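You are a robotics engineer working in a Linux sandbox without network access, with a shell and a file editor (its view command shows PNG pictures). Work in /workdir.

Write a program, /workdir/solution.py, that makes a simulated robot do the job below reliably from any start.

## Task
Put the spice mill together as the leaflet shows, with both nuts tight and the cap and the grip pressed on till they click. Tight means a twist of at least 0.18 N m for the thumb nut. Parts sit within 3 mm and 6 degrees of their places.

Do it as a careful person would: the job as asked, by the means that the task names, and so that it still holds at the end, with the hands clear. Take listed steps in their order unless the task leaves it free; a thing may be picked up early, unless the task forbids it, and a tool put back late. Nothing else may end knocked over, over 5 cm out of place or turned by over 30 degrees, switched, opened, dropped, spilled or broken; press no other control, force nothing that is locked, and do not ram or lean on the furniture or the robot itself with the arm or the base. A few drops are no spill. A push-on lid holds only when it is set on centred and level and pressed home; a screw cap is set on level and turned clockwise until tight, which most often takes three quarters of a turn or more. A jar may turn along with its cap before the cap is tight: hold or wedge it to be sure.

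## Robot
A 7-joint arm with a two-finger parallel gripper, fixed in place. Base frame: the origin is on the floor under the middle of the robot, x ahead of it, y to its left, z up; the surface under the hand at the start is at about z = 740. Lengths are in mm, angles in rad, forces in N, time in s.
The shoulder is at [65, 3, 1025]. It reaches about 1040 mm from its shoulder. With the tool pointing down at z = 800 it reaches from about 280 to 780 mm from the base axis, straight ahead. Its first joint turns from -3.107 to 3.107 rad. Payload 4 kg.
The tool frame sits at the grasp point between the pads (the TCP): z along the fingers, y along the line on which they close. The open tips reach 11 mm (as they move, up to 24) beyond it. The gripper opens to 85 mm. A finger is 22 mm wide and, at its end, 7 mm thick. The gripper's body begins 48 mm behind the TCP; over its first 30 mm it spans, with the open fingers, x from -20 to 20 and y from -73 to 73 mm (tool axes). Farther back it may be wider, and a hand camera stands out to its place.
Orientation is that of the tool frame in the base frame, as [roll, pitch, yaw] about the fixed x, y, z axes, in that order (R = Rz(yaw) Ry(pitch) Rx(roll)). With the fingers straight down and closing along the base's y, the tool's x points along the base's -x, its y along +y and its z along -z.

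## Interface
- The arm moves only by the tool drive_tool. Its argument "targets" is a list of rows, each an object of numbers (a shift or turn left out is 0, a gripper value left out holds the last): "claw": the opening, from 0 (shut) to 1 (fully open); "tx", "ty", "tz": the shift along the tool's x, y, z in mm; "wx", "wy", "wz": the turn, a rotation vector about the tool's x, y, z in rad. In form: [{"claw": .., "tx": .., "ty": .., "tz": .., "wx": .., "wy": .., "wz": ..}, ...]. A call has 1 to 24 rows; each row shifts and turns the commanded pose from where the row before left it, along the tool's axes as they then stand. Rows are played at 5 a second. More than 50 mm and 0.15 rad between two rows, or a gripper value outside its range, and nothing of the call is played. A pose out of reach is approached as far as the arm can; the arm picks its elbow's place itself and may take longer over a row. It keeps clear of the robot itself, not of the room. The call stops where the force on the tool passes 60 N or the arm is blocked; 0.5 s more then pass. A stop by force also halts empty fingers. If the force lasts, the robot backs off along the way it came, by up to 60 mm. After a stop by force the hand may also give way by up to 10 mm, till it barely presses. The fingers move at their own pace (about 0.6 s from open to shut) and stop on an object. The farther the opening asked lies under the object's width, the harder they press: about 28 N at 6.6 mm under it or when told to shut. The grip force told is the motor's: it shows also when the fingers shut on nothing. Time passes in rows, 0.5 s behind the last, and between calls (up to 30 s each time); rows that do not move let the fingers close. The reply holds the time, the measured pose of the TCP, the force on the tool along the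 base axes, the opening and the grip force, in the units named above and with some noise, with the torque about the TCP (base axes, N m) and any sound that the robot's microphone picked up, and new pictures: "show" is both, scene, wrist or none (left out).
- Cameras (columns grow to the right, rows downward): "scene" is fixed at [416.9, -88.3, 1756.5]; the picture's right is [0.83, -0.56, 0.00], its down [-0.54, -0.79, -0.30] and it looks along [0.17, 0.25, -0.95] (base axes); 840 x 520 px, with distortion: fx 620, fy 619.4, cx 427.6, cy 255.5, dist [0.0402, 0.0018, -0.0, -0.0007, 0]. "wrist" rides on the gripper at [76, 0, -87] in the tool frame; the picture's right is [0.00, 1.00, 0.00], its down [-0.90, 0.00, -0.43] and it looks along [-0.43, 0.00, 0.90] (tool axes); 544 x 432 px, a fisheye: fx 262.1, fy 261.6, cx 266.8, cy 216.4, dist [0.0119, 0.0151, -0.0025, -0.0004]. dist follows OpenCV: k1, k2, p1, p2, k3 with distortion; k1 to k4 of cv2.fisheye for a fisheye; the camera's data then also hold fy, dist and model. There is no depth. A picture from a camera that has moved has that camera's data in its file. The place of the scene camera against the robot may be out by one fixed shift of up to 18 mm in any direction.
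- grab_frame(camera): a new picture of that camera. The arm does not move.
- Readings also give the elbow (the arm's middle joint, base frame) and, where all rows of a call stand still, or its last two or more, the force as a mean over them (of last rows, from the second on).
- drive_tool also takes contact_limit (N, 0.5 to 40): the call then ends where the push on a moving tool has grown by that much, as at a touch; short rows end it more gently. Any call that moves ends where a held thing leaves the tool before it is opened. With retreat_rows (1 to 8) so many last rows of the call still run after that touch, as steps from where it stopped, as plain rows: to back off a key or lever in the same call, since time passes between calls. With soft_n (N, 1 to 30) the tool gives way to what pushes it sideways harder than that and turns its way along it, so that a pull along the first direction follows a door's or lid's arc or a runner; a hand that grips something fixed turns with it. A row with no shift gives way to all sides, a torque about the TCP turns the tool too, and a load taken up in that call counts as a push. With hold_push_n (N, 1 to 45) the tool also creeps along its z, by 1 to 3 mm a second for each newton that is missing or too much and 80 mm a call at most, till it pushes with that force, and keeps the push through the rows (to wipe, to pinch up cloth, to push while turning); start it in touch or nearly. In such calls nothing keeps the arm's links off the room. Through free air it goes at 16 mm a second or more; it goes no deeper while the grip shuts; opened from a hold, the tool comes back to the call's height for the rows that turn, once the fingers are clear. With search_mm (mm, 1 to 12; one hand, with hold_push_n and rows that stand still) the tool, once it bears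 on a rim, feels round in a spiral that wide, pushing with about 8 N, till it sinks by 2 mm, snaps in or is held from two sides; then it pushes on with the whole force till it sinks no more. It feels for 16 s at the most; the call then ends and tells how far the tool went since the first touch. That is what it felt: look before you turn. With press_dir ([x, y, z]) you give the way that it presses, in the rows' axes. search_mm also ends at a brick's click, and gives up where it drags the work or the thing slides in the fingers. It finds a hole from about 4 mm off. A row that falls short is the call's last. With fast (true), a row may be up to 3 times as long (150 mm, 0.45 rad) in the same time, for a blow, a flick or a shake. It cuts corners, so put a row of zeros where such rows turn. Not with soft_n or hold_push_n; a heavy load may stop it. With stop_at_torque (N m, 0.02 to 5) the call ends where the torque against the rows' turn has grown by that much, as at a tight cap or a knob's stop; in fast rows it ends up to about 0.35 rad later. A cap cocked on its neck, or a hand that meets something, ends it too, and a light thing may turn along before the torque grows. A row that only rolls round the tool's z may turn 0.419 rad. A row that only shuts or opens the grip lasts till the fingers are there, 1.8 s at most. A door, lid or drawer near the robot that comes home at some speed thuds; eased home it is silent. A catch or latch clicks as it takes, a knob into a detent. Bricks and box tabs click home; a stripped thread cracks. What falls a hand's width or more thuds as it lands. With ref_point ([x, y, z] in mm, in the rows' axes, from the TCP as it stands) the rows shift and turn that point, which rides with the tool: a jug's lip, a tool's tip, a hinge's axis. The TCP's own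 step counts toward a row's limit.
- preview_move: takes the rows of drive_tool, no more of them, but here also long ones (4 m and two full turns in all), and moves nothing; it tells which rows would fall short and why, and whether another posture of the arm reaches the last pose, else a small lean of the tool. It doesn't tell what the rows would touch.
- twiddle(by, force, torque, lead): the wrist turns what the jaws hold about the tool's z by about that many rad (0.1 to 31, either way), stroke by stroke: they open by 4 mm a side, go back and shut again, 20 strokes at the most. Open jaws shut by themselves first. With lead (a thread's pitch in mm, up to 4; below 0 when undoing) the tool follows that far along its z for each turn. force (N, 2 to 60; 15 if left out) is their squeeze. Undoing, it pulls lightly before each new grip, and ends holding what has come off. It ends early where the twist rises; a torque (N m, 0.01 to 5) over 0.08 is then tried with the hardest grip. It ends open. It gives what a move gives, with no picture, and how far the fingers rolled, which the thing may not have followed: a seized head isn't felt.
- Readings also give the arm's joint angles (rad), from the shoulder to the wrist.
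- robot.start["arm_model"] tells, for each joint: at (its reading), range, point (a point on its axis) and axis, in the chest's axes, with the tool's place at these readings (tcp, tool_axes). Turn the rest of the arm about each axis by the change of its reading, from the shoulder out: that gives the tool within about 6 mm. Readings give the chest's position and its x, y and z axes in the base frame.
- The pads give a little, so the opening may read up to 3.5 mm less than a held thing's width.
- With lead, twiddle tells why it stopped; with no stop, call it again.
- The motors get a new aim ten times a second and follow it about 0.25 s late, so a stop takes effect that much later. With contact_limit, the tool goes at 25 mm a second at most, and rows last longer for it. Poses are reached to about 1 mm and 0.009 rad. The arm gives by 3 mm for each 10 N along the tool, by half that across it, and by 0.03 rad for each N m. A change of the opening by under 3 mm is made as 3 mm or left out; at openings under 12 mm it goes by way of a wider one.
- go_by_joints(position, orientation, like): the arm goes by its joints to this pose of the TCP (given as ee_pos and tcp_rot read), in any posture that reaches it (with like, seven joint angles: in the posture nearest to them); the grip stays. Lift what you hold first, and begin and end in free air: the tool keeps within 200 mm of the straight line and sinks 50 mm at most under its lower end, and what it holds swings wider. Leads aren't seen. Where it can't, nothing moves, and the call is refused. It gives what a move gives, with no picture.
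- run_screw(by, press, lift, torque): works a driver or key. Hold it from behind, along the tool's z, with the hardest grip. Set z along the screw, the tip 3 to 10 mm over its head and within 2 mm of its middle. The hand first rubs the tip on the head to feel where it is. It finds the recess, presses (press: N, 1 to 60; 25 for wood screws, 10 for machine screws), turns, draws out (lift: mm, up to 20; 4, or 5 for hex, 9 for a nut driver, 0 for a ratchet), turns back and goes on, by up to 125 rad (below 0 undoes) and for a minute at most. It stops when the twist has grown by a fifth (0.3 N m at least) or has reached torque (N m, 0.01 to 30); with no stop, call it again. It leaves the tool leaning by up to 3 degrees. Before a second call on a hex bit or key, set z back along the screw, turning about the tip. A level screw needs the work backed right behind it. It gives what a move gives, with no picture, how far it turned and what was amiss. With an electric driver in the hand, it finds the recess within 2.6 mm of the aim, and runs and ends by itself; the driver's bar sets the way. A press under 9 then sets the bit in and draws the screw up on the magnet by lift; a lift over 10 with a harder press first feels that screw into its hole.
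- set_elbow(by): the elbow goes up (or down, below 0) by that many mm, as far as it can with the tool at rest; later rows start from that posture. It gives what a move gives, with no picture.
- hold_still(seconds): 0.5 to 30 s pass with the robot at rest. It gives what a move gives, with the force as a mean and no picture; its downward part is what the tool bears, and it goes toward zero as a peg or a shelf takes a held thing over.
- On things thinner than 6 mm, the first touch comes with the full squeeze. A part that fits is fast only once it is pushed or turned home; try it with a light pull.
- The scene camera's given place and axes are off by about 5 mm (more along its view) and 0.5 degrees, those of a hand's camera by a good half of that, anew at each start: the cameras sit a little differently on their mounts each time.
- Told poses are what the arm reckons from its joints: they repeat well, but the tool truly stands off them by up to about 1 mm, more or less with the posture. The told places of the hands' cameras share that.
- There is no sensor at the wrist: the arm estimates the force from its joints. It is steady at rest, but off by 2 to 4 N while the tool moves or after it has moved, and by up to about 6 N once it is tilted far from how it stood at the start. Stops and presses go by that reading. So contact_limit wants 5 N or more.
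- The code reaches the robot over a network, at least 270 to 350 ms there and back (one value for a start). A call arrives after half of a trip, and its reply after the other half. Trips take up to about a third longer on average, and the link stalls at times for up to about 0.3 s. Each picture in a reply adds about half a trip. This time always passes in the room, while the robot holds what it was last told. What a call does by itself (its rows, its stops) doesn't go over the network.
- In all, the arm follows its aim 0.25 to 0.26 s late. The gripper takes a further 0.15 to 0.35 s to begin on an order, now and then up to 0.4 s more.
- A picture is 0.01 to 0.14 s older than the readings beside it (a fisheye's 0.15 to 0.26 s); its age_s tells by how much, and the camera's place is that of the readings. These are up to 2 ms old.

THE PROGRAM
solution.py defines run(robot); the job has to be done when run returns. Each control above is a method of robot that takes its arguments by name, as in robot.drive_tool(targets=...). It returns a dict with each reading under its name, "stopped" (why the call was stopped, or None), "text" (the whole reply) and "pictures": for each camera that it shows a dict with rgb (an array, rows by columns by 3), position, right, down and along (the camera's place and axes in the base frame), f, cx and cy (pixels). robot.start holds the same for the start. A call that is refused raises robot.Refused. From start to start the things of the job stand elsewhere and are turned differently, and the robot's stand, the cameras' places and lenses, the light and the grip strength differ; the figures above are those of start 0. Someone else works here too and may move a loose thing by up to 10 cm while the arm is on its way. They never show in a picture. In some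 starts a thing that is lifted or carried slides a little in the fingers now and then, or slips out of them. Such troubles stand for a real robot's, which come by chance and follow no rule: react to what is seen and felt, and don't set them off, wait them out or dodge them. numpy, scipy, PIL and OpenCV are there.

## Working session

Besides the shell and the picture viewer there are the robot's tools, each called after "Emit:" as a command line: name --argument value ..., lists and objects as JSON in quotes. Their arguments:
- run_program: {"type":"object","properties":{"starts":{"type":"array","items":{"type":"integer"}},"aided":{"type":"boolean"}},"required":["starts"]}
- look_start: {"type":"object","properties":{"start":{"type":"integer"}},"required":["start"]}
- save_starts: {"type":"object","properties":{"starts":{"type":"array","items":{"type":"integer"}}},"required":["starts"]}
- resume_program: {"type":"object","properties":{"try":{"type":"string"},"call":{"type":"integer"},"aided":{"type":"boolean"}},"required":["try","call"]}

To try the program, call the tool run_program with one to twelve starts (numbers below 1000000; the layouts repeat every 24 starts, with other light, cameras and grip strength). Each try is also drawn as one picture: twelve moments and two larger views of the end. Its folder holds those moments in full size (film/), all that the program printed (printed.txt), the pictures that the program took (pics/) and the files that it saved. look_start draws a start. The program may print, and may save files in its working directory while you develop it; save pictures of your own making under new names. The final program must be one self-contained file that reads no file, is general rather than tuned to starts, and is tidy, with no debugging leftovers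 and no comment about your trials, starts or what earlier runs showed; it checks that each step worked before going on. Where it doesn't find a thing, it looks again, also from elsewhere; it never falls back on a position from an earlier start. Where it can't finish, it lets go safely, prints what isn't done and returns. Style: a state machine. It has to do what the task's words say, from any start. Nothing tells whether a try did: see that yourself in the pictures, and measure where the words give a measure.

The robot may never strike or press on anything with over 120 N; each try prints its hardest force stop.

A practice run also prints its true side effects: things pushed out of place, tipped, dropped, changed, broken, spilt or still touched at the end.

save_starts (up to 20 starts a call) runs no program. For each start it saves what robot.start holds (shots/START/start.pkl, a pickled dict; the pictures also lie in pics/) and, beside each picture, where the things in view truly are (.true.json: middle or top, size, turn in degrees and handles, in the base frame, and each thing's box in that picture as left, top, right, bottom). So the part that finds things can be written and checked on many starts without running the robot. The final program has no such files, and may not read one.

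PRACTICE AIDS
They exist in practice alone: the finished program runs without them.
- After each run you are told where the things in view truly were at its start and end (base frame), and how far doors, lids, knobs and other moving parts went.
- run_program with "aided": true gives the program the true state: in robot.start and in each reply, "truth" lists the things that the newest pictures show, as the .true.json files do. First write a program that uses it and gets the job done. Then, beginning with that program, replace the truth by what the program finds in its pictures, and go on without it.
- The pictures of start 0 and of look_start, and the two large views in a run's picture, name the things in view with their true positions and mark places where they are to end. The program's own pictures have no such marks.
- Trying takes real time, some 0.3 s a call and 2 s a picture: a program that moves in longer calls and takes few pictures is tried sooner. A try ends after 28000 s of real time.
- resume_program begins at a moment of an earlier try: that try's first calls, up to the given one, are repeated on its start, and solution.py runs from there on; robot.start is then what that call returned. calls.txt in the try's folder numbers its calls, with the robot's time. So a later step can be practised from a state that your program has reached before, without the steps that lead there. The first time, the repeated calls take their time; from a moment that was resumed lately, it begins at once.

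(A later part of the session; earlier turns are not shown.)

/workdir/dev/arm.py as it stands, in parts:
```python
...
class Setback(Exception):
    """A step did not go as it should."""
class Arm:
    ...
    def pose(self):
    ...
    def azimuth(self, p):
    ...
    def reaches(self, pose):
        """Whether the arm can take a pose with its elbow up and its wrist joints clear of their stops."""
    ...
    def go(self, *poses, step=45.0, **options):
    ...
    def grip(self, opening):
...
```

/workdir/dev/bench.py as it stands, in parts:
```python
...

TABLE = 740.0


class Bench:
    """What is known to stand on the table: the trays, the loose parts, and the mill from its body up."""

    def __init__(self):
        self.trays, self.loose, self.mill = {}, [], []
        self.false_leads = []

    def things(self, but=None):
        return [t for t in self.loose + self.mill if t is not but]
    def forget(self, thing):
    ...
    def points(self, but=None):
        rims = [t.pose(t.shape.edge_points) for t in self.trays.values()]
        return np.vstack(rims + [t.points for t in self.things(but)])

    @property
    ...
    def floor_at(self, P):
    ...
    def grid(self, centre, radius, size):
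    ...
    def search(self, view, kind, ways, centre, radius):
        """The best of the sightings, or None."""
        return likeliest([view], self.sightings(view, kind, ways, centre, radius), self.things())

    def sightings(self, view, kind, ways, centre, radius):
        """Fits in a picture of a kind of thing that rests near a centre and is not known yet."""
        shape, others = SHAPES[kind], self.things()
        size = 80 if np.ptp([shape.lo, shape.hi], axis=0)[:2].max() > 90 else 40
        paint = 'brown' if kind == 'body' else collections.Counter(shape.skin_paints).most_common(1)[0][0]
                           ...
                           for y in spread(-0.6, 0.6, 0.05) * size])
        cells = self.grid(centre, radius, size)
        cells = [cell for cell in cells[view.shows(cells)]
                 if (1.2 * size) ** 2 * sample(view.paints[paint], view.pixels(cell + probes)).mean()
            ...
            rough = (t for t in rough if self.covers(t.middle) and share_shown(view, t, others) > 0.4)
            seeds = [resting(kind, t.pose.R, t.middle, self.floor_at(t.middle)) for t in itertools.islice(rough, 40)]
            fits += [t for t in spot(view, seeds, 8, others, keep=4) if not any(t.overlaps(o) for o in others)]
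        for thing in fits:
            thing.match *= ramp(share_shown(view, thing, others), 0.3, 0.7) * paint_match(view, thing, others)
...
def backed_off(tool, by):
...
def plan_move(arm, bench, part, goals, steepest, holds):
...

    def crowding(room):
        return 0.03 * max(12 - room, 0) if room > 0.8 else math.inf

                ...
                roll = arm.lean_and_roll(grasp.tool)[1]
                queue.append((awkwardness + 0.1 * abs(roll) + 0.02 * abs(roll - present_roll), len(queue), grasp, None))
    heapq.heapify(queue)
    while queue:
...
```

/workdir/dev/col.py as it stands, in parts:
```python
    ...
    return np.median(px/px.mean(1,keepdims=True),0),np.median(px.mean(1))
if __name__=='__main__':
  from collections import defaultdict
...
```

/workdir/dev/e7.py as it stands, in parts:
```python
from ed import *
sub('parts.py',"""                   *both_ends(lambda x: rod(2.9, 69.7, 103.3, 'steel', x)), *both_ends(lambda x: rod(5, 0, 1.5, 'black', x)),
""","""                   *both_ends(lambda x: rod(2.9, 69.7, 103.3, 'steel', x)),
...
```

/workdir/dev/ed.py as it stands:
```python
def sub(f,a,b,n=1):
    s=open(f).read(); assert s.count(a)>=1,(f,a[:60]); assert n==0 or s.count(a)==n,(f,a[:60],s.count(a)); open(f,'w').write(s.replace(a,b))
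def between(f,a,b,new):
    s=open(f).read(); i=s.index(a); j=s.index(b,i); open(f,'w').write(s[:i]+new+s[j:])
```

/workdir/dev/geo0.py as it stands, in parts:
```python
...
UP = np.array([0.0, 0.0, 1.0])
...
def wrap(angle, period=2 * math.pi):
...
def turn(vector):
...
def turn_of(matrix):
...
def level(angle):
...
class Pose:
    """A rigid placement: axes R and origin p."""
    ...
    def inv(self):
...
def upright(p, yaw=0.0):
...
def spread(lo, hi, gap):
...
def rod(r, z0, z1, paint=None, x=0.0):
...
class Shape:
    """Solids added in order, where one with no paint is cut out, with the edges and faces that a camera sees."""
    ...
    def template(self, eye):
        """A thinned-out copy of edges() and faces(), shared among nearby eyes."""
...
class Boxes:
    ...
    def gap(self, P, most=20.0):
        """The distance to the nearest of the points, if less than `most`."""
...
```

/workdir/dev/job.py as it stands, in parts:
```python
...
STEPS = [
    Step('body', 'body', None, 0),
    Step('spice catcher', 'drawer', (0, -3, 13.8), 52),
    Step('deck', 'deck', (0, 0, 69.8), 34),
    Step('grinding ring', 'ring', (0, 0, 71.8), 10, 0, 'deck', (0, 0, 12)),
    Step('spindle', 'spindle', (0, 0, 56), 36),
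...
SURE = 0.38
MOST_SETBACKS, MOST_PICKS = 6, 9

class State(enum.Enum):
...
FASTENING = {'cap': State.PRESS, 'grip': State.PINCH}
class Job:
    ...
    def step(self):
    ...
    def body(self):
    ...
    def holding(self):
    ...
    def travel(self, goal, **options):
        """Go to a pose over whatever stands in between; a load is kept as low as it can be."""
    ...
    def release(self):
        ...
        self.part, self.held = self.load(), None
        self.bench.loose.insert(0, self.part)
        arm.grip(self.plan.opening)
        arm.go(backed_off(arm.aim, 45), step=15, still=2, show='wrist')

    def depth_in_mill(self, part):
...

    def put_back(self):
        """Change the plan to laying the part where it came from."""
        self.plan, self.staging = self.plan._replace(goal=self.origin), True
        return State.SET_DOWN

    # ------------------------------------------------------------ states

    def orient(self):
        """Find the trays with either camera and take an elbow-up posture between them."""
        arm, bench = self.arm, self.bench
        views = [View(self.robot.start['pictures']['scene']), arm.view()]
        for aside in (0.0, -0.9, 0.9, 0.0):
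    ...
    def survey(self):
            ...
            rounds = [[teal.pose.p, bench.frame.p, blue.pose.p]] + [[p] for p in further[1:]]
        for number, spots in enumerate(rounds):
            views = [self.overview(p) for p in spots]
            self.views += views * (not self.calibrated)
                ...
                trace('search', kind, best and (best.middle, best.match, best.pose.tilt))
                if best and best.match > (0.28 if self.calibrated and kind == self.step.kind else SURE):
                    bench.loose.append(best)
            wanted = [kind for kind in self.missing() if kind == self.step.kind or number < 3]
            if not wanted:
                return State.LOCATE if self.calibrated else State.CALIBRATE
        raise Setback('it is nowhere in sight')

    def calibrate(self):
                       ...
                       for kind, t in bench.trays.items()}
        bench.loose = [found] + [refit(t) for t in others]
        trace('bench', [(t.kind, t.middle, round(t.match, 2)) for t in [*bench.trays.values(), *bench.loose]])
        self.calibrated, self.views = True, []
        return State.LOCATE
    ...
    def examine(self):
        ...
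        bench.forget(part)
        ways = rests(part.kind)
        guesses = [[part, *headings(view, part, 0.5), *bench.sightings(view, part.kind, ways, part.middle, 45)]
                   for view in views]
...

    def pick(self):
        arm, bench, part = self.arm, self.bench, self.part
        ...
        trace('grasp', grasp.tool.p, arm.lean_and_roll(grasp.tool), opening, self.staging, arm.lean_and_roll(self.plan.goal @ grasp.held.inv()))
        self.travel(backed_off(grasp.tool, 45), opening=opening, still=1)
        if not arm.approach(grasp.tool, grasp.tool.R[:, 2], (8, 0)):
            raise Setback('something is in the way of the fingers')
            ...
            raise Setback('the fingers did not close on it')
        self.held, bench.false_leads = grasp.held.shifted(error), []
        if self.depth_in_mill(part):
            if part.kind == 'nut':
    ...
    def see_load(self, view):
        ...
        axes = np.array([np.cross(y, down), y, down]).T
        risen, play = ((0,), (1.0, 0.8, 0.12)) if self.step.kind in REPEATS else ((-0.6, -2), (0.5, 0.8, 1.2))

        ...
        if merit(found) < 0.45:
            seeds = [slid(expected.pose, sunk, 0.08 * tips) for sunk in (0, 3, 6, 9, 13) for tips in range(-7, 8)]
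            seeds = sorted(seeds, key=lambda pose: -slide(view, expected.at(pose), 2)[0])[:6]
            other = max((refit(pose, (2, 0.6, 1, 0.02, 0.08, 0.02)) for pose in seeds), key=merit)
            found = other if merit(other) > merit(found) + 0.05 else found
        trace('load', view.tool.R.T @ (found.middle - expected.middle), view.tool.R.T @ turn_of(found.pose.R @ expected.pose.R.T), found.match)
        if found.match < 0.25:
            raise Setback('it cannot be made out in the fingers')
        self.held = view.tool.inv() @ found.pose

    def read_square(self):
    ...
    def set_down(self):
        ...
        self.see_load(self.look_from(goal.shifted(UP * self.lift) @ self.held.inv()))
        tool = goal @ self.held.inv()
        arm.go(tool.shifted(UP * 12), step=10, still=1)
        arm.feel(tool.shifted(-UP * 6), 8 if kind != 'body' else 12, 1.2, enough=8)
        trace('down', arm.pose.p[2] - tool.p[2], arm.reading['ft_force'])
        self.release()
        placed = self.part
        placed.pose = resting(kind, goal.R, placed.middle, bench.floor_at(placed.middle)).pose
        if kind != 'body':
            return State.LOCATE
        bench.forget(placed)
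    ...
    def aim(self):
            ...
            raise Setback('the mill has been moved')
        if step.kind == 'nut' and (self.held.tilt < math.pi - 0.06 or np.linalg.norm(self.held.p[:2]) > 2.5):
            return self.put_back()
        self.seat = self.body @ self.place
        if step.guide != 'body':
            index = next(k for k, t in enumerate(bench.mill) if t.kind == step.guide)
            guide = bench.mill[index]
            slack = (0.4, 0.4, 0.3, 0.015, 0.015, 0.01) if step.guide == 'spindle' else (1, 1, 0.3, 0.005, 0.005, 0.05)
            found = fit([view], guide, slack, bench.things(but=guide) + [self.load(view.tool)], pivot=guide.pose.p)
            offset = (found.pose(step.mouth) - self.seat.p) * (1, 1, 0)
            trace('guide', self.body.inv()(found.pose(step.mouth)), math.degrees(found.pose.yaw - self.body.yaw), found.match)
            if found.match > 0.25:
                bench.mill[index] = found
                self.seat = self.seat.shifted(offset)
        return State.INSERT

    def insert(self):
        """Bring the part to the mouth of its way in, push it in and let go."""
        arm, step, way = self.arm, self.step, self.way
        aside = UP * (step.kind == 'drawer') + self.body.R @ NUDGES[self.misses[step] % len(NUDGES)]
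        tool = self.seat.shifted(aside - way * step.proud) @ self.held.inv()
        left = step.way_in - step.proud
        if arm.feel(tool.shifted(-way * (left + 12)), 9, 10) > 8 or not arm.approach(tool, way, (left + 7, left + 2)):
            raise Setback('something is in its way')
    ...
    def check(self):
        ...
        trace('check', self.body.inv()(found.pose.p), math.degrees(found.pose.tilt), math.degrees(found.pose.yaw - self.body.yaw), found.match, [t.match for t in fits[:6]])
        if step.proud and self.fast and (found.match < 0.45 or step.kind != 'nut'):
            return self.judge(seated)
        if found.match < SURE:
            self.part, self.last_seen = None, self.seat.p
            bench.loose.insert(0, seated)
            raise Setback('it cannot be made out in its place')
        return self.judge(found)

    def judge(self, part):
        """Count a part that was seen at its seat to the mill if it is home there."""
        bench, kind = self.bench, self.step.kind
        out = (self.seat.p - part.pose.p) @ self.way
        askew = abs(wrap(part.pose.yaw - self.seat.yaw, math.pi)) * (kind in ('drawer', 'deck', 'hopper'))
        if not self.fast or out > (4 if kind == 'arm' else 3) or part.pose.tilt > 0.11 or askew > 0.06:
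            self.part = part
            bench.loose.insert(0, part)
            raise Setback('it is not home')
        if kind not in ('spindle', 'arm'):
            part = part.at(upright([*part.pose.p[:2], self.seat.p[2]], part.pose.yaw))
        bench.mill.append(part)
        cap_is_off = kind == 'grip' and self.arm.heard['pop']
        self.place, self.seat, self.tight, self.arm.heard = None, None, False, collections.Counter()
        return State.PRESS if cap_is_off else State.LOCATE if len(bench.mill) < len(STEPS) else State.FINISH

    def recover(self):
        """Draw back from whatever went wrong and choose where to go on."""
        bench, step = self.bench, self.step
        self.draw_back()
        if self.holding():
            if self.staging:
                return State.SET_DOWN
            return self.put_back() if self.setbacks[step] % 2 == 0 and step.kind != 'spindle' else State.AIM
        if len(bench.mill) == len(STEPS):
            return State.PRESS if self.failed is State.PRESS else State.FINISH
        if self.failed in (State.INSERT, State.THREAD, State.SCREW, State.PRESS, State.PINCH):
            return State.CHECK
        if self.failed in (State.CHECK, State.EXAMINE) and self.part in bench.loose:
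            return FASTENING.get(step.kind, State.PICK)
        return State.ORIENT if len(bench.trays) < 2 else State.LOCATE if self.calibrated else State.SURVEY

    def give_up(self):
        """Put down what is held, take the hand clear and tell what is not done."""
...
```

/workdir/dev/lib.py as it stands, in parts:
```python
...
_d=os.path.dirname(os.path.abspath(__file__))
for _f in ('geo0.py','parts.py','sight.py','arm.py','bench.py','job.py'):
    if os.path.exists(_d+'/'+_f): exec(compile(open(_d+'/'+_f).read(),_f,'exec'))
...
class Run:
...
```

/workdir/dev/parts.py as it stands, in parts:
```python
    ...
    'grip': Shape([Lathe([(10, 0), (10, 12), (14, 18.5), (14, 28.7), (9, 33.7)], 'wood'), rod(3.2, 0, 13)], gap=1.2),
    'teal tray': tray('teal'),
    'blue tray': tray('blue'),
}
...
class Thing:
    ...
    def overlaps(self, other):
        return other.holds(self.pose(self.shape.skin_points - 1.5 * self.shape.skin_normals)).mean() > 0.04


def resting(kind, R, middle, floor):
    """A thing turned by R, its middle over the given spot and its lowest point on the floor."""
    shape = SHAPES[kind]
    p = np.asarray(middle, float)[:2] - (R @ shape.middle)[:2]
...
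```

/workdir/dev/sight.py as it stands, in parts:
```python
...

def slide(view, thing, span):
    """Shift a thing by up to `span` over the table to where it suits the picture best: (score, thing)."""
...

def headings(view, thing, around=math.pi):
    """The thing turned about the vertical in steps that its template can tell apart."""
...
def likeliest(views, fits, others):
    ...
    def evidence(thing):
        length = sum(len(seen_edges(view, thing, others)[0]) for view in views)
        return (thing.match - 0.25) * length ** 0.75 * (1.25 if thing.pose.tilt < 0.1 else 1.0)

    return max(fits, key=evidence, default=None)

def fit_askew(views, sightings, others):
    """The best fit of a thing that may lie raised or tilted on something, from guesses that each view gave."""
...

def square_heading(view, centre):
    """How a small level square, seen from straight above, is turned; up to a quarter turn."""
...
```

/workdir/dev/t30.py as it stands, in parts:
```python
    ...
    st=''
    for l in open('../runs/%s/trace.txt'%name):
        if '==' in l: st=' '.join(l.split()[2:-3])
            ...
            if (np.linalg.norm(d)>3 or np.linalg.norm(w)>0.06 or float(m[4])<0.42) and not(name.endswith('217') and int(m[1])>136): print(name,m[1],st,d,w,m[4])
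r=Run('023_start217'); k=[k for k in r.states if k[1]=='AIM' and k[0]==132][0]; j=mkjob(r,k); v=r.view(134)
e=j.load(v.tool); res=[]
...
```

```bash
cd /workdir/dev; cp sight.py sight_old.py; cp job.py job_old.txt; cat > e8.py <<'E'
from ed import *
f='sight.py'
between(f,'def slide(view, thing, span):','def headings(','''def scores(view, thing, shrink, n):
    """How well a thing suits the picture, made smaller by `shrink`, at each shift by up to n pixels."""
    P, T, F, paints = thing.shape.template(thing.pose.inv()(view.place.p))
    uv, normal = view.across(thing.pose(P), T @ thing.pose.R.T)
    layers = np.r_[np.round(np.arctan2(normal[:, 1], normal[:, 0]) * 8 / math.pi).astype(int) % 8,
                   [8 + list(view.paints).index(p) for p in paints]].astype(int)
    weights = np.r_[np.full(len(P), 0.6 / len(P)), np.full(len(F), 0.4 / max(len(F), 1))]
    uv = np.round((np.vstack([uv, view.pixels(thing.pose(F))]) + 0.5) / shrink - 0.5).astype(int)
    windows = np.lib.stride_tricks.sliding_window_view(view.maps(shrink), (2 * n + 1, 2 * n + 1), axis=(1, 2))
    columns, rows = (np.clip(uv[:, k] + BORDER - n, 0, windows.shape[2 - k] - 1) for k in (0, 1))
    return np.tensordot(weights.astype(np.float32), windows[layers, rows, columns], 1)


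def slide(view, thing, span):
    """Shift a thing by up to `span` over the table to where it suits the picture best: (score, thing)."""
    shrink = shrink_for(view, thing)
    gain = (view.pixels(thing.middle + np.eye(3)[:2]) - view.pixels(thing.middle)).T / shrink
    n = min(int(span * np.abs(gain).max()) + 1, BORDER // 2 - 1)
    score = scores(view, thing, shrink, n)
    row, column = np.unravel_index(score.argmax(), score.shape)
    shift = np.r_[np.linalg.solve(gain, [column - n, row - n]), 0]
    return float(score.max()), thing.at(thing.pose.shifted(shift))


CUBE = np.array(list(itertools.product(np.linspace(-1, 1, 15), repeat=3)))


def float_about(views, thing, span, floor, blur=1):
    """Shift a thing by up to `span` any way above the floor to where it suits all pictures best: (score, thing)."""
    shifts, total = CUBE * span, 0.0
    shifts[:, 2] = np.maximum(shifts[:, 2], floor - thing.pose(thing.shape.edge_points)[:, 2].min())
    for view in views:
        shrink = shrink_for(view, thing) * blur
        moves = shifts @ (view.pixels(thing.middle + np.eye(3)) - view.pixels(thing.middle)) / shrink
        n = min(int(np.abs(moves).max()) + 1, BORDER // 2 - 1)
        total = total + sample(scores(view, thing, shrink, n), moves + n)
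    return float(total.max()) / len(views), thing.at(thing.pose.shifted(shifts[total.argmax()]))


''')
between(f,'def fit_askew(','def square_heading(','''def unlike(scored, most):
    """The best of (score, thing) pairs, leaving out those that are turned and placed much like a better one."""
    kept = {}
    for score, thing in sorted(scored, key=lambda pair: -pair[0]):
        lengthwise = thing.pose.R[:, 0] * (REPEATS.get(thing.kind) in (1, 2))
        key = np.r_[thing.pose.R[:, 2], lengthwise, thing.middle / (1.5 * thing.shape.radius)]
        if len(kept) < most and all(np.linalg.norm(key - other) > 0.3 for other in kept):
            kept[tuple(key)] = score, thing
    return [thing for _, thing in kept.values()]


def fit_askew(views, rough, floor, others):
    """The best fit of a thing that may lie any way round, raised or tilted on something, near a rough sighting."""
    def turned(R):
        return rough.at(Pose(rough.middle - R @ rough.shape.middle, R))

    def rocked(thing, angle):
        return [thing.at(thing.pose.turned(angle * side * axis, thing.middle)) for axis in np.eye(3) for side in (-1, 1)]

    def refit(thing):
        return fit(views, thing, (5, 5, 5, 0.15, 0.15, 0.15), others, (6, 4, 3, 2))

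    turns = [turn(UP * yaw) @ R for R in rests(rough.kind) for yaw in spread(0, 2 * math.pi, 0.2)]
    turns += list(Rotation.random(900 if rough.kind in REPEATS else 250, random_state=0).as_matrix())
    span, near = 16 + 0.15 * rough.shape.radius, 3 + 0.1 * rough.shape.radius
    pool = unlike([float_about(views, turned(R), span, floor, 2) for R in turns], 30)
    for angle, most in ((0.22, 20), (0.15, 14), (0.08, 10)):
        pool = unlike([float_about(views, t, near, floor) for thing in pool for t in [thing, *rocked(thing, angle)]], most)
    fits = [refit(thing) for thing in [rough] + pool]
    return climb(likeliest(views, fits, others), lambda best: rocked(best, min(5 / rough.shape.radius, 0.25)), refit)


''')
E
python e8.py; cat > t31.py <<'E'
from lib import *
import sys
from multiprocessing import Pool
def one(a):
    name,k=a
    r=Run(name); j=mkjob(r,k); b=j.bench
    part=next(t for t in b.loose if t.kind==j.step.kind); b.forget(part)
    nxt=min([q[0] for q in r.states if q[0]>k[0]],default=k[0]+4)
    views=[r.view(n) for n in sorted(r.files) if k[0]<n<=nxt]
    if not views: return None
    t=time.time(); f=fit_askew(views,part,float(b.floor_at(part.middle)),b.things()); t=time.time()-t
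    old=re.search(r'\[%d\] examined (.*)'%nxt,open(r.dir+'/trace.txt').read())
    s='%s %d %s | new %s tilt %.0f m %.2f p %.2f (%.0fs) | old %s'%(name[:3]+name[9:],k[0],part.kind,f.middle.round(1),math.degrees(f.pose.tilt),f.match,np.mean([paint_match(v,f,b.things()) for v in views]),t,old and re.sub(r'\] \[.*\]',']',old[1]))
    return re.sub('  +',' ',s),[cv2.resize(overlay(v,[f],3,others=b.things()),(200,200)) for v in views]
if __name__=='__main__':
    jobs=[(n,k) for n in runs(*sys.argv[1:]) for k in Run(n).states if k[1]=='EXAMINE']
    ims=[]
    for o in Pool(os.cpu_count()).imap(one,jobs):
        if o: print(o[0]); ims+=(o[1]*3)[:3]
    montage(ims,9,'m1.png')
E
nproc; OMP_NUM_THREADS=1 OPENBLAS_NUM_THREADS=1 python t31.py 023 022 019_start38
```

```text
2
023213 45 drawer | new [347.8 319. 762.5] tilt 29 m 0.67 p 1.00 (7s) | old 3 [346.48 324.14 774.25] -41.92 84.64 0.44
023213 57 drawer | new [358.6 330.8 771. ] tilt 29 m 0.62 p 1.00 (6s) | old 3 [351.64 315.64 773.75] 137.92 82.43 0.46
023213 69 drawer | new [358.7 331. 771.6] tilt 29 m 0.60 p 0.97 (4s) | old 3 [349.15 321.89 774.76] -41.94 85.24 0.42
023213 81 drawer | new [358.9 331. 771.7] tilt 29 m 0.61 p 1.00 (4s) | old 3 [349.41 321.72 773.63] -42.05 84.43 0.43
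023215 130 nut | new [575.8 269. 752.5] tilt 1 m 0.75 p 1.00 (2s) | old 3 [575.9 269.09 752.49] -3.36 0.57 0.74
023215 269 grip | new [568.3 -69.5 926. ] tilt 28 m 0.74 p 1.00 (3s) | old 3 [567.89 -71.25 929.22] 128.25 21.18 0.33
023215 275 grip | new [ 741.5 -110.2 758.3] tilt 103 m 0.13 p 0.00 (3s) | old 3 [736.2 -94.1 771.16] 97.34 96.13 0.06
023215 281 grip | new [ 630.8 -103.5 758.6] tilt 73 m 0.17 p 0.00 (2s) | old 3 [ 663.92 -104.08 771.82] -119.34 63.78 0.06
023215 287 grip | new [585.8 -83.6 775.9] tilt 77 m 0.28 p 0.11 (2s) | old 2 [ 615.97 -119.84 758.77] 85.46 85.77 0.16
023215 305 grip | new [574. -81.6 773.2] tilt 81 m 0.36 p 0.00 (2s) | old 2 [ 608.15 -116.15 776.56] 16.36 81.21 0.23
023217 26 drawer | new [256.7 758.1 761.6] tilt 0 m 0.65 p 1.00 (4s) | old 3 [256.72 758.15 761.63] -44.00 0.06 0.65
023218 58 ring | new [603.7 238.2 755.5] tilt 0 m 0.79 p 1.00 (3s) | old 3 [603.7 238.26 755.49] -6.75 0.23 0.79
023218 69 ring | new [604. 238.1 755.6] tilt 0 m 0.71 p 1.00 (2s) | old 3 [604.01 238.13 755.58] 4.26 0.47 0.71
023218 81 ring | new [603.6 238.3 755.2] tilt 0 m 0.76 p 1.00 (3s) | old 3 [603.58 238.33 755.24] -5.24 0.30 0.76
023218 93 ring | new [603.8 238.3 755.1] tilt 0 m 0.79 p 1.00 (2s) | old 3 [603.79 238.31 755.14] 2.67 0.41 0.80
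023218 105 ring | new [603.8 238. 755.4] tilt 0 m 0.76 p 1.00 (2s) | old 3 [603.84 237.99 755.41] -0.08 0.26 0.76
023218 142 hopper | new [ 743.9 -218.7 767.7] tilt 0 m 0.71 p 0.98 (12s) | old 3 [ 743.86 -218.75 767.65] -89.84 0.08 0.71
023220 43 deck | new [712.2 225.2 756.8] tilt 0 m 0.75 p 1.00 (7s) | old 3 [712.2 225.2 756.82] 83.11 0.40 0.75
023220 165 collar | new [ 673.2 -304.1 750.5] tilt 1 m 0.75 p 1.00 (2s) | old 3 [ 673.19 -304.03 750.57] 2.84 0.46 0.75
02235 148 cover | new [ 585.9 -293. 749.6] tilt 1 m 0.73 p 0.76 (2s) | old 3 [ 585.92 -292.99 749.65] -0.44 0.57 0.73
02235 191 arm | new [ 529.1 -540.8 750.9] tilt 1 m 0.68 p 1.00 (5s) | old 3 [ 529.06 -540.76 750.89] -129.92 1.75 0.68
02235 205 arm | new [ 417. -504.7 751.5] tilt 2 m 0.78 p 1.00 (5s) | old 3 [ 416.98 -504.7 751.5 ] 125.03 1.77 0.78
02244 107 nut | new [557.5 375.4 752.1] tilt 1 m 0.71 p 1.00 (2s) | old 3 [557.5 375.41 752.18] 11.49 1.01 0.71
02244 138 nut | new [594.7 270.8 752.5] tilt 2 m 0.76 p 1.00 (2s) | old 3 [594.75 270.76 752.54] 0.64 1.62 0.76
01938 83 hopper | new [ 751.1 -216.9 767.3] tilt 0 m 0.66 p 0.92 (6s) | old 3 [ 751.1 -216.86 767.32] 89.46 0.09 0.66
01938 135 nut | new [572.2 320.4 752.3] tilt 1 m 0.69 p 1.00 (2s) | old 3 [572.22 320.36 752.25] 1.57 0.90 0.69
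01938 200 arm | new [ 567.8 -170.8 756.6] tilt 1 m 0.66 p 1.00 (4s) | old 3 [ 567.78 -170.8 756.63] -90.33 0.46 0.67
01938 263 grip | new [ 268.2 -461.5 754.4] tilt 90 m 0.60 p 1.00 (2s) | old 3 [ 268.24 -461.49 754.4 ] 131.18 90.08 0.60
01938 276 grip | new [ 360.8 -355.9 753.3] tilt 77 m 0.60 p 1.00 (2s) | old 3 [ 360.8 -355.89 753.28] -157.42 77.37 0.60
01938 289 grip | new [ 348.5 -343. 757.4] tilt 1 m 0.64 p 1.00 (2s) | old 3 [ 348.55 -342.93 757.42] 2.13 0.42 0.64
```

```bash
cd /workdir/dev; cat > e9.py <<'E'
from ed import *
f='sight.py'
sub(f,"""    fits = [refit(thing) for thing in [rough] + pool]
    return climb(likeliest(views, fits, others), lambda best: rocked(best, min(5 / rough.shape.radius, 0.25)), refit)
""","""    fits = [refit(thing) for thing in [rough] + pool]
    best = likeliest(views, fits, others)
    flips = [best.pose.turned(math.pi * axis, best.pose(best.shape.skin_points.mean(0))) for axis in best.pose.R.T]
    fits += [refit(float_about(views, best.at(pose), near, floor)[1]) for pose in flips]
    return climb(likeliest(views, fits, others), lambda t: rocked(t, min(5 / t.shape.radius, 0.25)), refit)
""")
sub(f,"""        return (thing.match - 0.25) * length ** 0.75 * (1.25 if thing.pose.tilt < 0.1 else 1.0)
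""","""        favour = 1.25 if thing.pose.tilt < 0.1 else 1 + 0.08 * thing.pose.R[2, 2]
        return (thing.match - 0.25) * length ** 0.75 * favour
""")
sub(f,"""        return [thing.at(thing.pose.turned(angle * side * axis, thing.middle)) for axis in np.eye(3) for side in (-1, 1)]
""","""        return [thing.at(thing.pose.turned(a * axis, thing.middle)) for axis in np.eye(3) for a in (-angle, angle)]
""")
sub(f,"""        pool = unlike([float_about(views, t, near, floor) for thing in pool for t in [thing, *rocked(thing, angle)]], most)
""","""        pool += [t for thing in pool for t in rocked(thing, angle)]
        pool = unlike([float_about(views, thing, near, floor) for thing in pool], most)
""")
E
python e9.py; OMP_NUM_THREADS=1 OPENBLAS_NUM_THREADS=1 python t31.py 023_start213 023_start215 | head -6
```

```text
023213 45 drawer | new [347.8 319. 762.5] tilt 29 m 0.67 p 1.00 (7s) | old 3 [346.48 324.14 774.25] -41.92 84.64 0.44
023213 57 drawer | new [347.7 318.8 762.2] tilt 29 m 0.68 p 1.00 (6s) | old 3 [351.64 315.64 773.75] 137.92 82.43 0.46
023213 69 drawer | new [347.8 318.9 762.5] tilt 29 m 0.66 p 1.00 (4s) | old 3 [349.15 321.89 774.76] -41.94 85.24 0.42
023213 81 drawer | new [348. 319. 762.7] tilt 29 m 0.67 p 1.00 (4s) | old 3 [349.41 321.72 773.63] -42.05 84.43 0.43
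023215 130 nut | new [575.8 269. 752.5] tilt 1 m 0.75 p 1.00 (2s) | old 3 [575.9 269.09 752.49] -3.36 0.57 0.74
023215 269 grip | new [568.3 -69.5 926. ] tilt 28 m 0.74 p 1.00 (3s) | old 3 [567.89 -71.25 929.22] 128.25 21.18 0.33
```

```bash
cd /workdir/dev; cat > t32.py <<'E'
from lib import *
out={'PINCH':[], 'PRESS':[]}
for name in runs('019','022','023'):
    r=Run(name)
    for st in out:
        ks=[k for k in r.states if k[1]==st]
        if not ks: continue
        k=ks[0]; j=mkjob(r,k); v=r.view(k[0]); kind=j.step.kind
        seat=Thing(kind,j.seat.shifted(UP*(4.3 if kind=='grip' else 2))); pivot=j.seat((0,0,8))
        fits=[fit([v],seat.at(seat.pose.turned(level(a)*t,pivot)),(1,1,1,0.06,0.06,0.01),j.bench.mill,pivot=pivot) for a,t in [(0,0)]+[(k*math.pi/3,0.12) for k in range(6)]]
        f=max(fits,key=lambda t:t.match)
        g=fit_askew([v],seat,740,j.bench.mill)
        out[st].append('%.2f/%.0f(%.2f/%.0f)'%(f.match,math.degrees(f.pose.tilt),g.match,math.degrees(g.pose.tilt)))
for k in out: print(k,*out[k])
E
OMP_NUM_THREADS=1 python t32.py
```

```text
PINCH 0.41/7(0.66/3) 0.42/8(0.69/4) 0.56/4(0.78/3) 0.46/6(0.79/3) 0.41/6(0.70/3) 0.42/7(0.66/3) 0.63/3(0.87/3) 0.43/7(0.72/4) 0.50/5(0.72/3) 0.46/5(0.76/3) 0.48/6(0.76/4) 0.12/8(0.73/30) 0.45/6(0.75/3) 0.52/3(0.74/3) 0.45/3(0.71/3) 0.49/4(0.72/3)
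PRESS 0.58/9(0.89/2) 0.58/8(0.80/2) 0.74/7(0.77/14) 0.81/1(0.82/2) 0.83/5(0.85/3) 0.86/3(0.87/2) 0.86/5(0.87/4) 0.78/2(0.81/3) 0.83/5(0.88/3) 0.69/8(0.87/1) 0.83/3(0.82/2) 0.88/2(0.88/2) 0.76/3(0.78/2) 0.60/9(0.86/2) 0.76/0(0.80/1) 0.80/1(0.79/1) 0.70/3(0.72/18)
```

```bash
cd /workdir/dev; cat > t32.py <<'E'
from lib import *
for name in runs('022','023'):
    r=Run(name)
    ks=[k for k in r.states if k[1]=='PINCH']
    if not ks: continue
    k=ks[0]; j=mkjob(r,k); v=r.view(k[0])
    g=fit_askew([v],Thing('grip',j.seat.shifted(UP*4)),740,j.bench.mill)
    s='%s loose %s %.2f'%(name[-3:],j.body.R.T@(g.pose.p-j.seat.p),g.match)
    n=[q for q in r.states if q[1]=='CHECK' and q[0]>k[0]][0][0]+1
    if n in r.files:
        g=fit_askew([r.view(n)],Thing('grip',j.seat),740,j.bench.mill); s+=' home %s %.2f tilt %.0f'%(j.body.R.T@(g.pose.p-j.seat.p),g.match,math.degrees(g.pose.tilt))
    print(s, 'arm tilt',turn_of(j.body.R.T@j.bench.mill[10].pose.R))
E
OMP_NUM_THREADS=1 python t32.py | sed -E 's/  +/ /g'
```

```text
t34 loose [ 0.23 0.38 -0.94] 0.79 home [-0.97 1.24 -1.54] 0.77 tilt 2 arm tilt [0. 0.05 0.02]
t35 loose [-0.12 0.86 -1.55] 0.78 home [-0.45 0.92 -2.87] 0.81 tilt 3 arm tilt [0.01 0.01 0.01]
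t36 loose [-0.5 0.49 -1.56] 0.70 home [-0.87 0.51 -2.73] 0.74 tilt 3 arm tilt [ 0.01 0.03 -0.01]
t39 loose [ 0.46 0.18 -2.11] 0.66 home [-0.19 0.85 -2.39] 0.67 tilt 4 arm tilt [-0.01 0.03 0. ]
t40 loose [-0.49 -0.9 -1.72] 0.87 home [-0.69 -0.06 -2.1 ] 0.84 tilt 3 arm tilt [-0.01 0.03 0.01]
t42 loose [-0.19 0.17 -1.88] 0.72 home [ 0.01 0.27 -2.95] 0.71 tilt 4 arm tilt [0.02 0.02 0.01]
t43 loose [ 0.79 -0.09 -1.09] 0.72 home [ 0.45 -0.28 -2.4 ] 0.70 tilt 4 arm tilt [-0.02 -0.01 0.01]
t44 loose [-0.29 0.04 -1.38] 0.76 home [-0.81 0.25 -2.34] 0.75 tilt 3 arm tilt [ 0.02 0.03 -0.01]
214 loose [ 0.7 0.3 -1.46] 0.76 home [ 0.79 0.57 -3.24] 0.76 tilt 4 arm tilt [ 0.01 -0.01 -0.01]
215 loose [ 1.82 -0.62 4.74] 0.72 home [1.78 0.95 4.19] 0.74 tilt 28 arm tilt [-0.01 0.02 0.02]
216 loose [ 0.24 0.64 -1.57] 0.75 home [-0.6 1.3 -2.38] 0.75 tilt 3 arm tilt [ 0.02 -0. 0.02]
218 loose [ 0.04 -0.36 -1.29] 0.74 home [-0.77 0.06 -2.6 ] 0.76 tilt 3 arm tilt [-0.01 0.04 -0.01]
219 loose [ 0.02 -0.14 -1.69] 0.71 home [-0.23 -0.1 -2.94] 0.64 tilt 3 arm tilt [ 0.01 0.04 -0.02]
220 loose [ 0.05 -0.32 -0.84] 0.72 home [ 0.33 0.05 -2.52] 0.72 tilt 3 arm tilt [-0.01 0. 0. ]
```

```bash
cd /workdir/dev; for f in $(grep -l "pop" ../runs/*/calls.log); do echo $f; grep -B2 -m1 "pop" $f | sed -E 's/\| (joint angles|elbow|chest [a-z]+|joints allow|moment|tcp_rot|time_s)[^|]*//g; s/stopped: stopped in row/STOP/; s/the force on the tool changed.*//' | cut -c1-200; done 2>/dev/null | head -50
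```

```text
../runs/015_start4/calls.log
[222] drive_tool {'contact_limit': 9.0} 2 -> time_s: 996.5 | ee_pos: [558.1, -95.3, 958.8] | ft_force: [-0.9, -1.1, 1.3] | opening: 27.6 | grip_force: 29.1 
[223] drive_tool {'contact_limit': 9.0} 2 -> time_s: 997.9 | ee_pos: [560.0, -95.5, 953.8] | ft_force: [-1.3, -0.5, 0.5] | opening: 27.6 | grip_force: 29.8 
[224] drive_tool {'contact_limit': 9} 8 -> time_s: 1000.4 | ee_pos: [559.5, -94.9, 940.4] | ft_force: [-0.7, 0.2, -0.4] | opening: 27.6 | grip_force: 29.7 | heard: pop
../runs/015_start7/calls.log
[231] drive_tool {'contact_limit': 9.0} 2 -> time_s: 1019.7 | ee_pos: [557.3, -97.1, 961.0] | ft_force: [-1.2, -1.2, 0.8] | opening: 27.4 | grip_force: 31.8 
[232] drive_tool {'contact_limit': 9.0} 3 -> time_s: 1021.2 | ee_pos: [558.8, -97.0, 954.0] | ft_force: [-1.2, -0.1, 0.6] | opening: 27.4 | grip_force: 32.2 
[233] drive_tool {'contact_limit': 9} 8 -> time_s: 1023.7 | ee_pos: [559.1, -96.4, 941.0] | ft_force: [-0.5, -1.9, 1.0] | opening: 27.4 | grip_force: 31.9 | heard: pop
../runs/015_start8/calls.log
[230] drive_tool {'contact_limit': 9.0} 2 -> time_s: 1001.6 | ee_pos: [574.6, 12.1, 959.1] | ft_force: [0.6, -0.5, 0.0] | opening: 27.7 | grip_force: 42.2 
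[231] drive_tool {'contact_limit': 9.0} 2 -> time_s: 1002.8 | ee_pos: [573.7, 13.6, 954.4] | ft_force: [0.3, -0.7, 0.0] | opening: 27.7 | grip_force: 42.4 
[232] drive_tool {'contact_limit': 9} 8 -> time_s: 1005.2 | ee_pos: [573.0, 14.0, 940.6] | ft_force: [0.0, 1.0, 0.4] | opening: 27.7 | grip_force: 41.9 | heard: pop
```

```bash
cd /workdir/dev; cat > e10.py <<'E'
from ed import *
f='bench.py'
sub(f,"""TABLE = 740.0
""","""TABLE = 740.0
# The heights of the mill's flat tops, on which a part that falls may stay.
LEDGES = (13.5, 70, 82, 95, 146)
""")
sub(f,"""    \"\"\"What is known to stand on the table: the trays, the loose parts, and the mill from its body up.\"\"\"

    def __init__(self):
        self.trays, self.loose, self.mill = {}, [], []
        self.false_leads = []
""","""    \"\"\"What is known to stand on the table: the trays, the spindle's socket, the loose parts, and the mill from its
    body up; also where the step's part has been looked for, and grasped at, in vain.\"\"\"

    def __init__(self):
        self.trays, self.sockets, self.loose, self.mill = {}, [], [], []
        self.false_leads, self.foiled = [], []
""")
sub(f,"""        return np.vstack(rims + [t.points for t in self.things(but)])
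""","""        return np.vstack(rims + [t.points for t in self.things(but) + self.sockets])
""")
sub(f,"""        return likeliest([view], self.sightings(view, kind, ways, centre, radius), self.things())

    def sightings(self, view, kind, ways, centre, radius):
        \"\"\"Fits in a picture of a kind of thing that rests near a centre and is not known yet.\"\"\"
        shape, others = SHAPES[kind], self.things()
""","""        fits = self.sightings(view, kind, ways, centre, radius)
        for body, rise in itertools.product(self.mill[:1], LEDGES):
            fits += self.sightings(view, kind, ways, body.pose.p, 110, rise)
        return likeliest([view], fits, self.things())

    def sightings(self, view, kind, ways, centre, radius, rise=0.0):
        \"\"\"Fits in a picture of a kind of thing that rests near a centre, raised by `rise`, and is not known yet.\"\"\"
        shape, others = SHAPES[kind], self.things() + self.sockets * (kind != 'spindle')
""")
sub(f,"""        cells = self.grid(centre, radius, size)
""","""        cells = self.grid(centre, radius, size) + UP * rise
""")
sub(f,"""            seeds = [resting(kind, t.pose.R, t.middle, self.floor_at(t.middle)) for t in itertools.islice(rough, 40)]
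            fits += [t for t in spot(view, seeds, 8, others, keep=4) if not any(t.overlaps(o) for o in others)]
""","""            seeds = [resting(kind, t.pose.R, t.middle, self.floor_at(t.middle) + rise)
                     for t in itertools.islice(rough, 40)]
            fits += [t for t in spot(view, seeds, 8, others, keep=4) if not any(t.overlaps(o) for o in others)
                     and (not rise or any(t.touches(o) for o in others))]
""")
sub(f,"""                queue.append((awkwardness + 0.1 * abs(roll) + 0.02 * abs(roll - present_roll), len(queue), grasp, None))
""","""                cost = awkwardness + 0.1 * abs(roll) + 0.02 * abs(roll - present_roll) + 0.5 * foiled(grasp.tool)
                queue.append((cost, len(queue), grasp, None))
""")
sub(f,"""    def crowding(room):
""","""    def foiled(tool):
        return sum(np.linalg.norm(tool.p - old.p) < 8 and abs(tool.R[:, 1] @ old.R[:, 1]) > 0.85
                   and tool.R[:, 2] @ old.R[:, 2] > 0.98 for old in bench.foiled)

    def crowding(room):
""")
f='parts.py'
sub(f,"""    'teal tray': tray('teal'),
""","""    'socket': Shape([rod(10, 0, 13.4, 'teal'), rod(5, 0, 13.4)]),
    'teal tray': tray('teal'),
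""")
sub(f,"""        return other.holds(self.pose(self.shape.skin_points - 1.5 * self.shape.skin_normals)).mean() > 0.04
""","""        return other.holds(self.pose(self.shape.skin_points - 1.5 * self.shape.skin_normals)).mean() > 0.04

    def touches(self, other):
        \"\"\"Whether it stands on the other thing, or nearly.\"\"\"
        return any(other.holds(self.points - UP * drop).any() for drop in (2, 5, 8))
""")
f='job.py'
sub(f,"MOST_SETBACKS, MOST_PICKS = 6, 9","MOST_SETBACKS, MOST_PICKS = 12, 16")
sub(f,"""        self.bench.loose.insert(0, self.part)
        arm.grip(self.plan.opening)
""","""        self.bench.loose.insert(0, self.part)
        self.last_seen = self.part.middle
        arm.grip(self.plan.opening)
""")
between(f,"    def put_back(self):","    # ------------------------------------------------------------ states","""    def put_back(self):
        \"\"\"Change the plan to laying the part down as it is held, on a free spot or else where it came from.\"\"\"
        arm, bench, load = self.arm, self.bench, self.load()
        goals = [resting(load.kind, turn(UP * (arm.azimuth(p) - arm.azimuth(load.middle))) @ load.pose.R, p, p[2]).pose
                 for p in self.staging_spots(load)]
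        free = (goal for goal in goals if arm.reaches(goal @ self.held.inv())
                and hand_shape(round(self.plan.opening)).gap((self.held @ goal.inv())(bench.points())) > 10)
        self.plan, self.staging = self.plan._replace(goal=next(free, self.origin)), True
        return State.SET_DOWN

""")
sub(f,"""        for number, spots in enumerate(rounds):
""","""        leads = []
        for number, spots in enumerate(rounds):
""")
sub(f,"""                if best and best.match > (0.28 if self.calibrated and kind == self.step.kind else SURE):
                    bench.loose.append(best)
""","""                if best and best.match > SURE:
                    bench.loose.append(best)
                elif best and best.match > 0.2 and kind == self.step.kind and self.calibrated:
                    leads.append(best)
""")
sub(f,"""        raise Setback('it is nowhere in sight')
""","""        if not leads:
            raise Setback('it is nowhere in sight')
        bench.loose.append(max(leads, key=lambda t: t.match))
        return State.EXAMINE
""")
sub(f,"""        bench.loose = [found] + [refit(t) for t in others]
""","""        bench.loose = [found] + [refit(t) for t in others]
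        bench.sockets = [Thing('socket', Pose(t.pose.p)) for t in bench.loose if t.kind == 'spindle']
""")
between(f,"        ways = rests(part.kind)\n        guesses =","    def pick(self):","""        others = bench.things()
        found = fit_askew(views, part, TABLE, others)
        trace('examined', len(views), found.middle, found.middle - part.middle, math.degrees(found.pose.yaw), math.degrees(found.pose.tilt), found.match)
        if (found.match * ramp(np.mean([paint_match(view, found, others) for view in views]), 0, 0.5) < SURE
                or any(found.overlaps(t) for t in others if t.kind == found.kind)):
            bench.false_leads.append(part.middle)
            raise Setback('it is not where it seemed to be')
        if self.seat and self.is_home(found):
            return self.accept(found)
        self.part, self.last_seen = found, found.middle
        bench.loose.insert(0, found)
        if self.seat and found.kind in FASTENING and self.is_ready(found) and self.setbacks[self.step] % 3:
            return FASTENING[found.kind]
        return State.PICK

""")
sub(f,"""        self.travel(backed_off(grasp.tool, 45), opening=opening, still=1)
""","""        bench.foiled.append(grasp.tool)
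        self.travel(backed_off(grasp.tool, 45), opening=opening, still=1)
""")
sub(f,"""        self.held, bench.false_leads = grasp.held.shifted(error), []
""","""        self.held, bench.false_leads, bench.foiled = grasp.held.shifted(error), [], []
""")
sub(f,"((-0.6, -2), (0.5, 0.8, 1.2))","((-0.6, -2, -4, -6), (0.5, 0.8, 1.2))")
sub(f,"""            seeds = [slid(expected.pose, sunk, 0.08 * tips) for sunk in (0, 3, 6, 9, 13) for tips in range(-7, 8)]
""","""            seeds = [slid(expected.pose, sunk, 0.08 * tips) for sunk in range(-9, 14, 3) for tips in range(-7, 8)]
""")
sub(f,"""            found = other if merit(other) > merit(found) + 0.05 else found
""","""            found = other if merit(other) > max(merit(found) + 0.05, 0.33) else found
""")
sub(f,"""        if found.match < 0.25:
            raise Setback('it cannot be made out in the fingers')
        self.held = view.tool.inv() @ found.pose
""","""        if found.match > 0.28:
            self.held = view.tool.inv() @ found.pose
""")
sub(f,"""        tool = goal @ self.held.inv()
        arm.go(tool.shifted(UP * 12), step=10, still=1)
""","""        tool = goal @ self.held.inv()
        if not arm.reaches(tool):
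            raise Setback('it has turned in the fingers')
        arm.go(tool.shifted(UP * 12), step=10, still=1)
""")
sub(f,"""        if step.kind == 'nut' and (self.held.tilt < math.pi - 0.06 or np.linalg.norm(self.held.p[:2]) > 2.5):
            return self.put_back()
        self.seat = self.body @ self.place
""","""        *sideways, sunk = self.held.p - self.plan.grasp.held.p
        if step.kind == 'nut' and (self.held.tilt < math.pi - 0.06 or math.hypot(*sideways) > 2.5 or sunk < -4):
            raise Setback('it has shifted in the fingers')
        self.seat = self.body @ self.place
""")
sub(f,"""        self.release()
        return FASTENING.get(step.kind, State.CHECK)
""","""        self.release()
        if step.kind == 'grip' and not self.is_ready(fit_askew([arm.view()], self.part, TABLE, self.bench.mill)):
            raise Setback('it has not slid down its pin')
        return FASTENING.get(step.kind, State.CHECK)
""")
between(f,"        if step.proud and self.fast and (found.match < 0.45","    def give_up(self):","""        if step.proud and self.fast and (found.match < 0.45 or step.kind != 'nut'):
            return self.accept(seated)
        if found.match > SURE and self.is_home(found):
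            return self.accept(found)
        bench.loose.insert(0, found if found.match > SURE else seated)
        self.last_seen = self.seat.p
        raise Setback('it is not home')

    def is_ready(self, part):
        \"\"\"Whether a part sits straight on its pin, so that it can be pressed home.\"\"\"
        return np.linalg.norm(part.pose.p - self.seat.p) < 6 and part.pose.tilt < 0.2

    def is_home(self, part):
        off = part.pose.p - self.seat.p
        askew = abs(wrap(part.pose.yaw - self.seat.yaw, math.pi)) * (part.kind in ('drawer', 'deck', 'hopper'))
        return (self.fast and np.linalg.norm(off) < 5 and -off @ self.way < (4 if part.kind == 'arm' else 3)
                and part.pose.tilt < 0.11 and askew < 0.06)

    def accept(self, part):
        \"\"\"Count a part to the mill and go on to the next step.\"\"\"
        bench = self.bench
        if part.kind not in ('spindle', 'arm'):
            part = part.at(upright([*part.pose.p[:2], self.seat.p[2]], part.pose.yaw))
        bench.mill.append(part)
        cap_is_off = part.kind == 'grip' and self.arm.heard['pop']
        self.place, self.seat, self.tight, self.arm.heard = None, None, False, collections.Counter()
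        return State.PRESS if cap_is_off else State.LOCATE if len(bench.mill) < len(STEPS) else State.FINISH

    def recover(self):
        \"\"\"Draw back from whatever went wrong and choose where to go on.\"\"\"
        bench, step = self.bench, self.step
        self.draw_back()
        if self.holding():
            afresh = self.setbacks[step] % 2 == 0 and step.kind != 'spindle'
            return self.put_back() if afresh else State.SET_DOWN if self.staging else State.AIM
        if len(bench.mill) == len(STEPS):
            return State.PRESS if self.failed is State.PRESS else State.FINISH
        if self.failed in (State.INSERT, State.THREAD, State.SCREW, State.PRESS, State.PINCH):
            return State.CHECK
        return State.ORIENT if len(bench.trays) < 2 else State.LOCATE if self.calibrated else State.SURVEY

""")
E
python e10.py; grep -n "judge\|self.part\b" job.py | cut -c1-140
```

```text
70:        self.part, self.plan, self.held, self.staging = None, None, None, False
186:        self.part, self.held = self.load(), None
187:        self.bench.loose.insert(0, self.part)
188:        self.last_seen = self.part.middle
406:                self.part = found
429:        self.part, self.last_seen = found, found.middle
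436:        arm, bench, part = self.arm, self.bench, self.part
555:        placed = self.part
610:        if step.kind == 'grip' and not self.is_ready(fit_askew([arm.view()], self.part, TABLE, self.bench.mill)):
738:        bench.forget(self.part)
```

```bash
cd /workdir/dev; cat > e11.py <<'E'
from ed import *
f='job.py'
sub(f,"""                 for p in self.staging_spots(load)]
""","""                 for p in self.staging_spots(load) if load.kind != 'spindle']
""")
between(f,"        if step.guide != 'body':\n            index","    def insert(self):","""        if step.guide != 'body':
            self.see_guide(view)
        return State.INSERT

    def see_guide(self, view):
        \"\"\"Move the seat to where the part that guides the step's part really stands; the crank may have turned.\"\"\"
        bench, step = self.bench, self.step
        guide = next(t for t in bench.mill if t.kind == step.guide)
        hiders = bench.things(but=guide) + [self.load(view.tool)]
        slack = (0.4, 0.4, 0.3, 0.015, 0.015, 0.01) if step.guide == 'spindle' else (1, 1, 0.3, 0.005, 0.005, 0.05)
        turned = [guide.at(guide.pose.turned(UP * a)) for a in spread(-math.pi, math.pi, 0.07) if step.guide == 'arm']
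        seeds = [guide] + sorted(turned, key=lambda t: -slide(view, t, 2)[0])[:3]
        found = max((fit([view], seed, slack, hiders, pivot=guide.pose.p) for seed in seeds), key=lambda t: t.match)
        trace('guide', self.body.inv()(found.pose(step.mouth)), math.degrees(found.pose.yaw - self.body.yaw), found.match)
        if found.match > 0.25:
            bench.mill[bench.mill.index(guide)] = found
            self.seat = self.seat.shifted((found.pose(step.mouth) - self.seat.p) * (1, 1, 0))

""")
E
python e11.py; cat > drop.py <<'E'

MAX_CALLS = 1300
_NAMES={'body':'spice mill body','drawer':'spice catcher','deck':'mill deck','ring':'grinding ring','spindle':'grinding spindle','hopper':'brass hopper','cover':'hopper cover','collar':'red collar','arm':'crank arm','nut':'thumb nut','cap':'spindle cap','grip':'crank grip'}
ODDS = {}
class _Drop:
    def __init__(s, r):
        s.r = r; s.start = r.start; s.Refused = r.Refused
        rng = np.random.default_rng(int(abs(r.start['pictures']['scene']['position'][0] * 100)))
        s.todo = {step: int(rng.integers(1, 12 if step.kind == 'body' else 36)) for step in STEPS if rng.random() < ODDS.get(step.kind, 0.6)}
        s.told = None
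    def __getattr__(s, name): return getattr(s.r, name)
    def drive_tool(s, targets, **k):
        j = _JOB[0]
        if j and j.held is not None and j.step in s.todo and j.state.name in ('PICK', 'AIM', 'INSERT', 'SET_DOWN') and not k.get('hold_push_n'):
            moving = [i for i, w in enumerate(targets) if np.linalg.norm([w.get(a, 0) for a in ('tx', 'ty', 'tz')]) > 2.5]
            if len(moving) > s.todo[j.step]:
                i = moving[s.todo.pop(j.step)]
                rows = [dict(w) for w in targets[:i + 3]]; rows[i]['claw'] = min(1, (j.arm.opening + 12) / 85)
                k.pop('show', None)
                r = s.r.drive_tool(targets=rows, **k)
                s.r.drive_tool(targets=[{'claw': rows[i]['claw']}])
                r = dict(s.r.drive_tool(targets=[{'claw': 0}]))
                r['stopped'] = 'DROP the held thing left the tool'
                trace('DROP', j.step.kind, j.state.name, np.round(r['ee_pos']), np.round(j.body.inv()(r['ee_pos'])) if j.bench.mill else '')
                return r
            s.todo[j.step] -= len(moving)
        r = s.r.drive_tool(targets=targets, **k)
        if j and j.setbacks[j.step] and 'truth' in r and r.get('pictures') and j.held is None:
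            T = r['truth']['things'] if isinstance(r['truth'], dict) else r['truth']
            now = [(t['centre'], t.get('tilt')) for t in T if t['name'] == _NAMES[j.step.kind]]
            if now and now != s.told: trace('TRUTH', str(now)); s.told = now
        return r
_run = run
def run(robot): _run(_Drop(robot))
E
python mk.py exp drop.py; python -c "import ast;ast.parse(open('../solution.py').read())"; cat > t33.py <<'E'
from lib import *
for name,n in (('023_start213',45),('023_start215',269)):
    r=Run(name); k=(n,'EXAMINE'); j=mkjob(r,k); b=j.bench; b.foiled=[]
    part=next(t for t in b.loose if t.kind==j.step.kind); b.forget(part)
    f=fit_askew([r.view(q) for q in range(n+1,n+4)],part,740,b.things()); b.loose.insert(0,f)
    p,st=j.choose_plan(f); print(p.grasp.tool.p,j.arm.lean_and_roll(p.grasp.tool),st,j.arm.lean_and_roll(p.goal@p.grasp.held.inv()))
r=Run('023_start217'); j=mkjob(r,(132,'AIM')); j.arm.reading={'opening':24}; v=r.view(134); h=j.held; j.see_load(v); print(j.held.p-h.p)
j.arm.reading.update(ee_pos=v.tool.p,tcp_rot=Rotation.from_matrix(v.tool.R).as_euler('xyz')); j.put_back(); print(j.plan.goal.p)
r=Run('023_start215'); j=mkjob(r,(249,'AIM')); j.seat=j.body@j.place; s=j.seat; j.see_guide(r.view(251)); print(j.seat.p-s.p)
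r=Run('023_start213'); j=mkjob(r,(43,'SURVEY')); 
for n in (44,45):
  if n in r.files:
    t=time.time(); f=j.bench.search(r.view(n),'drawer',rests('drawer'),r.view(n).place.p,280); print(f and (f.middle,f.match,f.pose.tilt),time.time()-t)
E
python t33.py
```

```text
Traceback (most recent call last):
  File "/workdir/dev/t33.py", line 6, in <module>
    p,st=j.choose_plan(f); print(p.grasp.tool.p,j.arm.lean_and_roll(p.grasp.tool),st,j.arm.lean_and_roll(p.goal@p.grasp.held.inv()))
         ~~~~~~~~~~~~~^^^
  File "job.py", line 379, in choose_plan
    raise Setback('there is no way to take it')
lib.Setback: there is no way to take it
```

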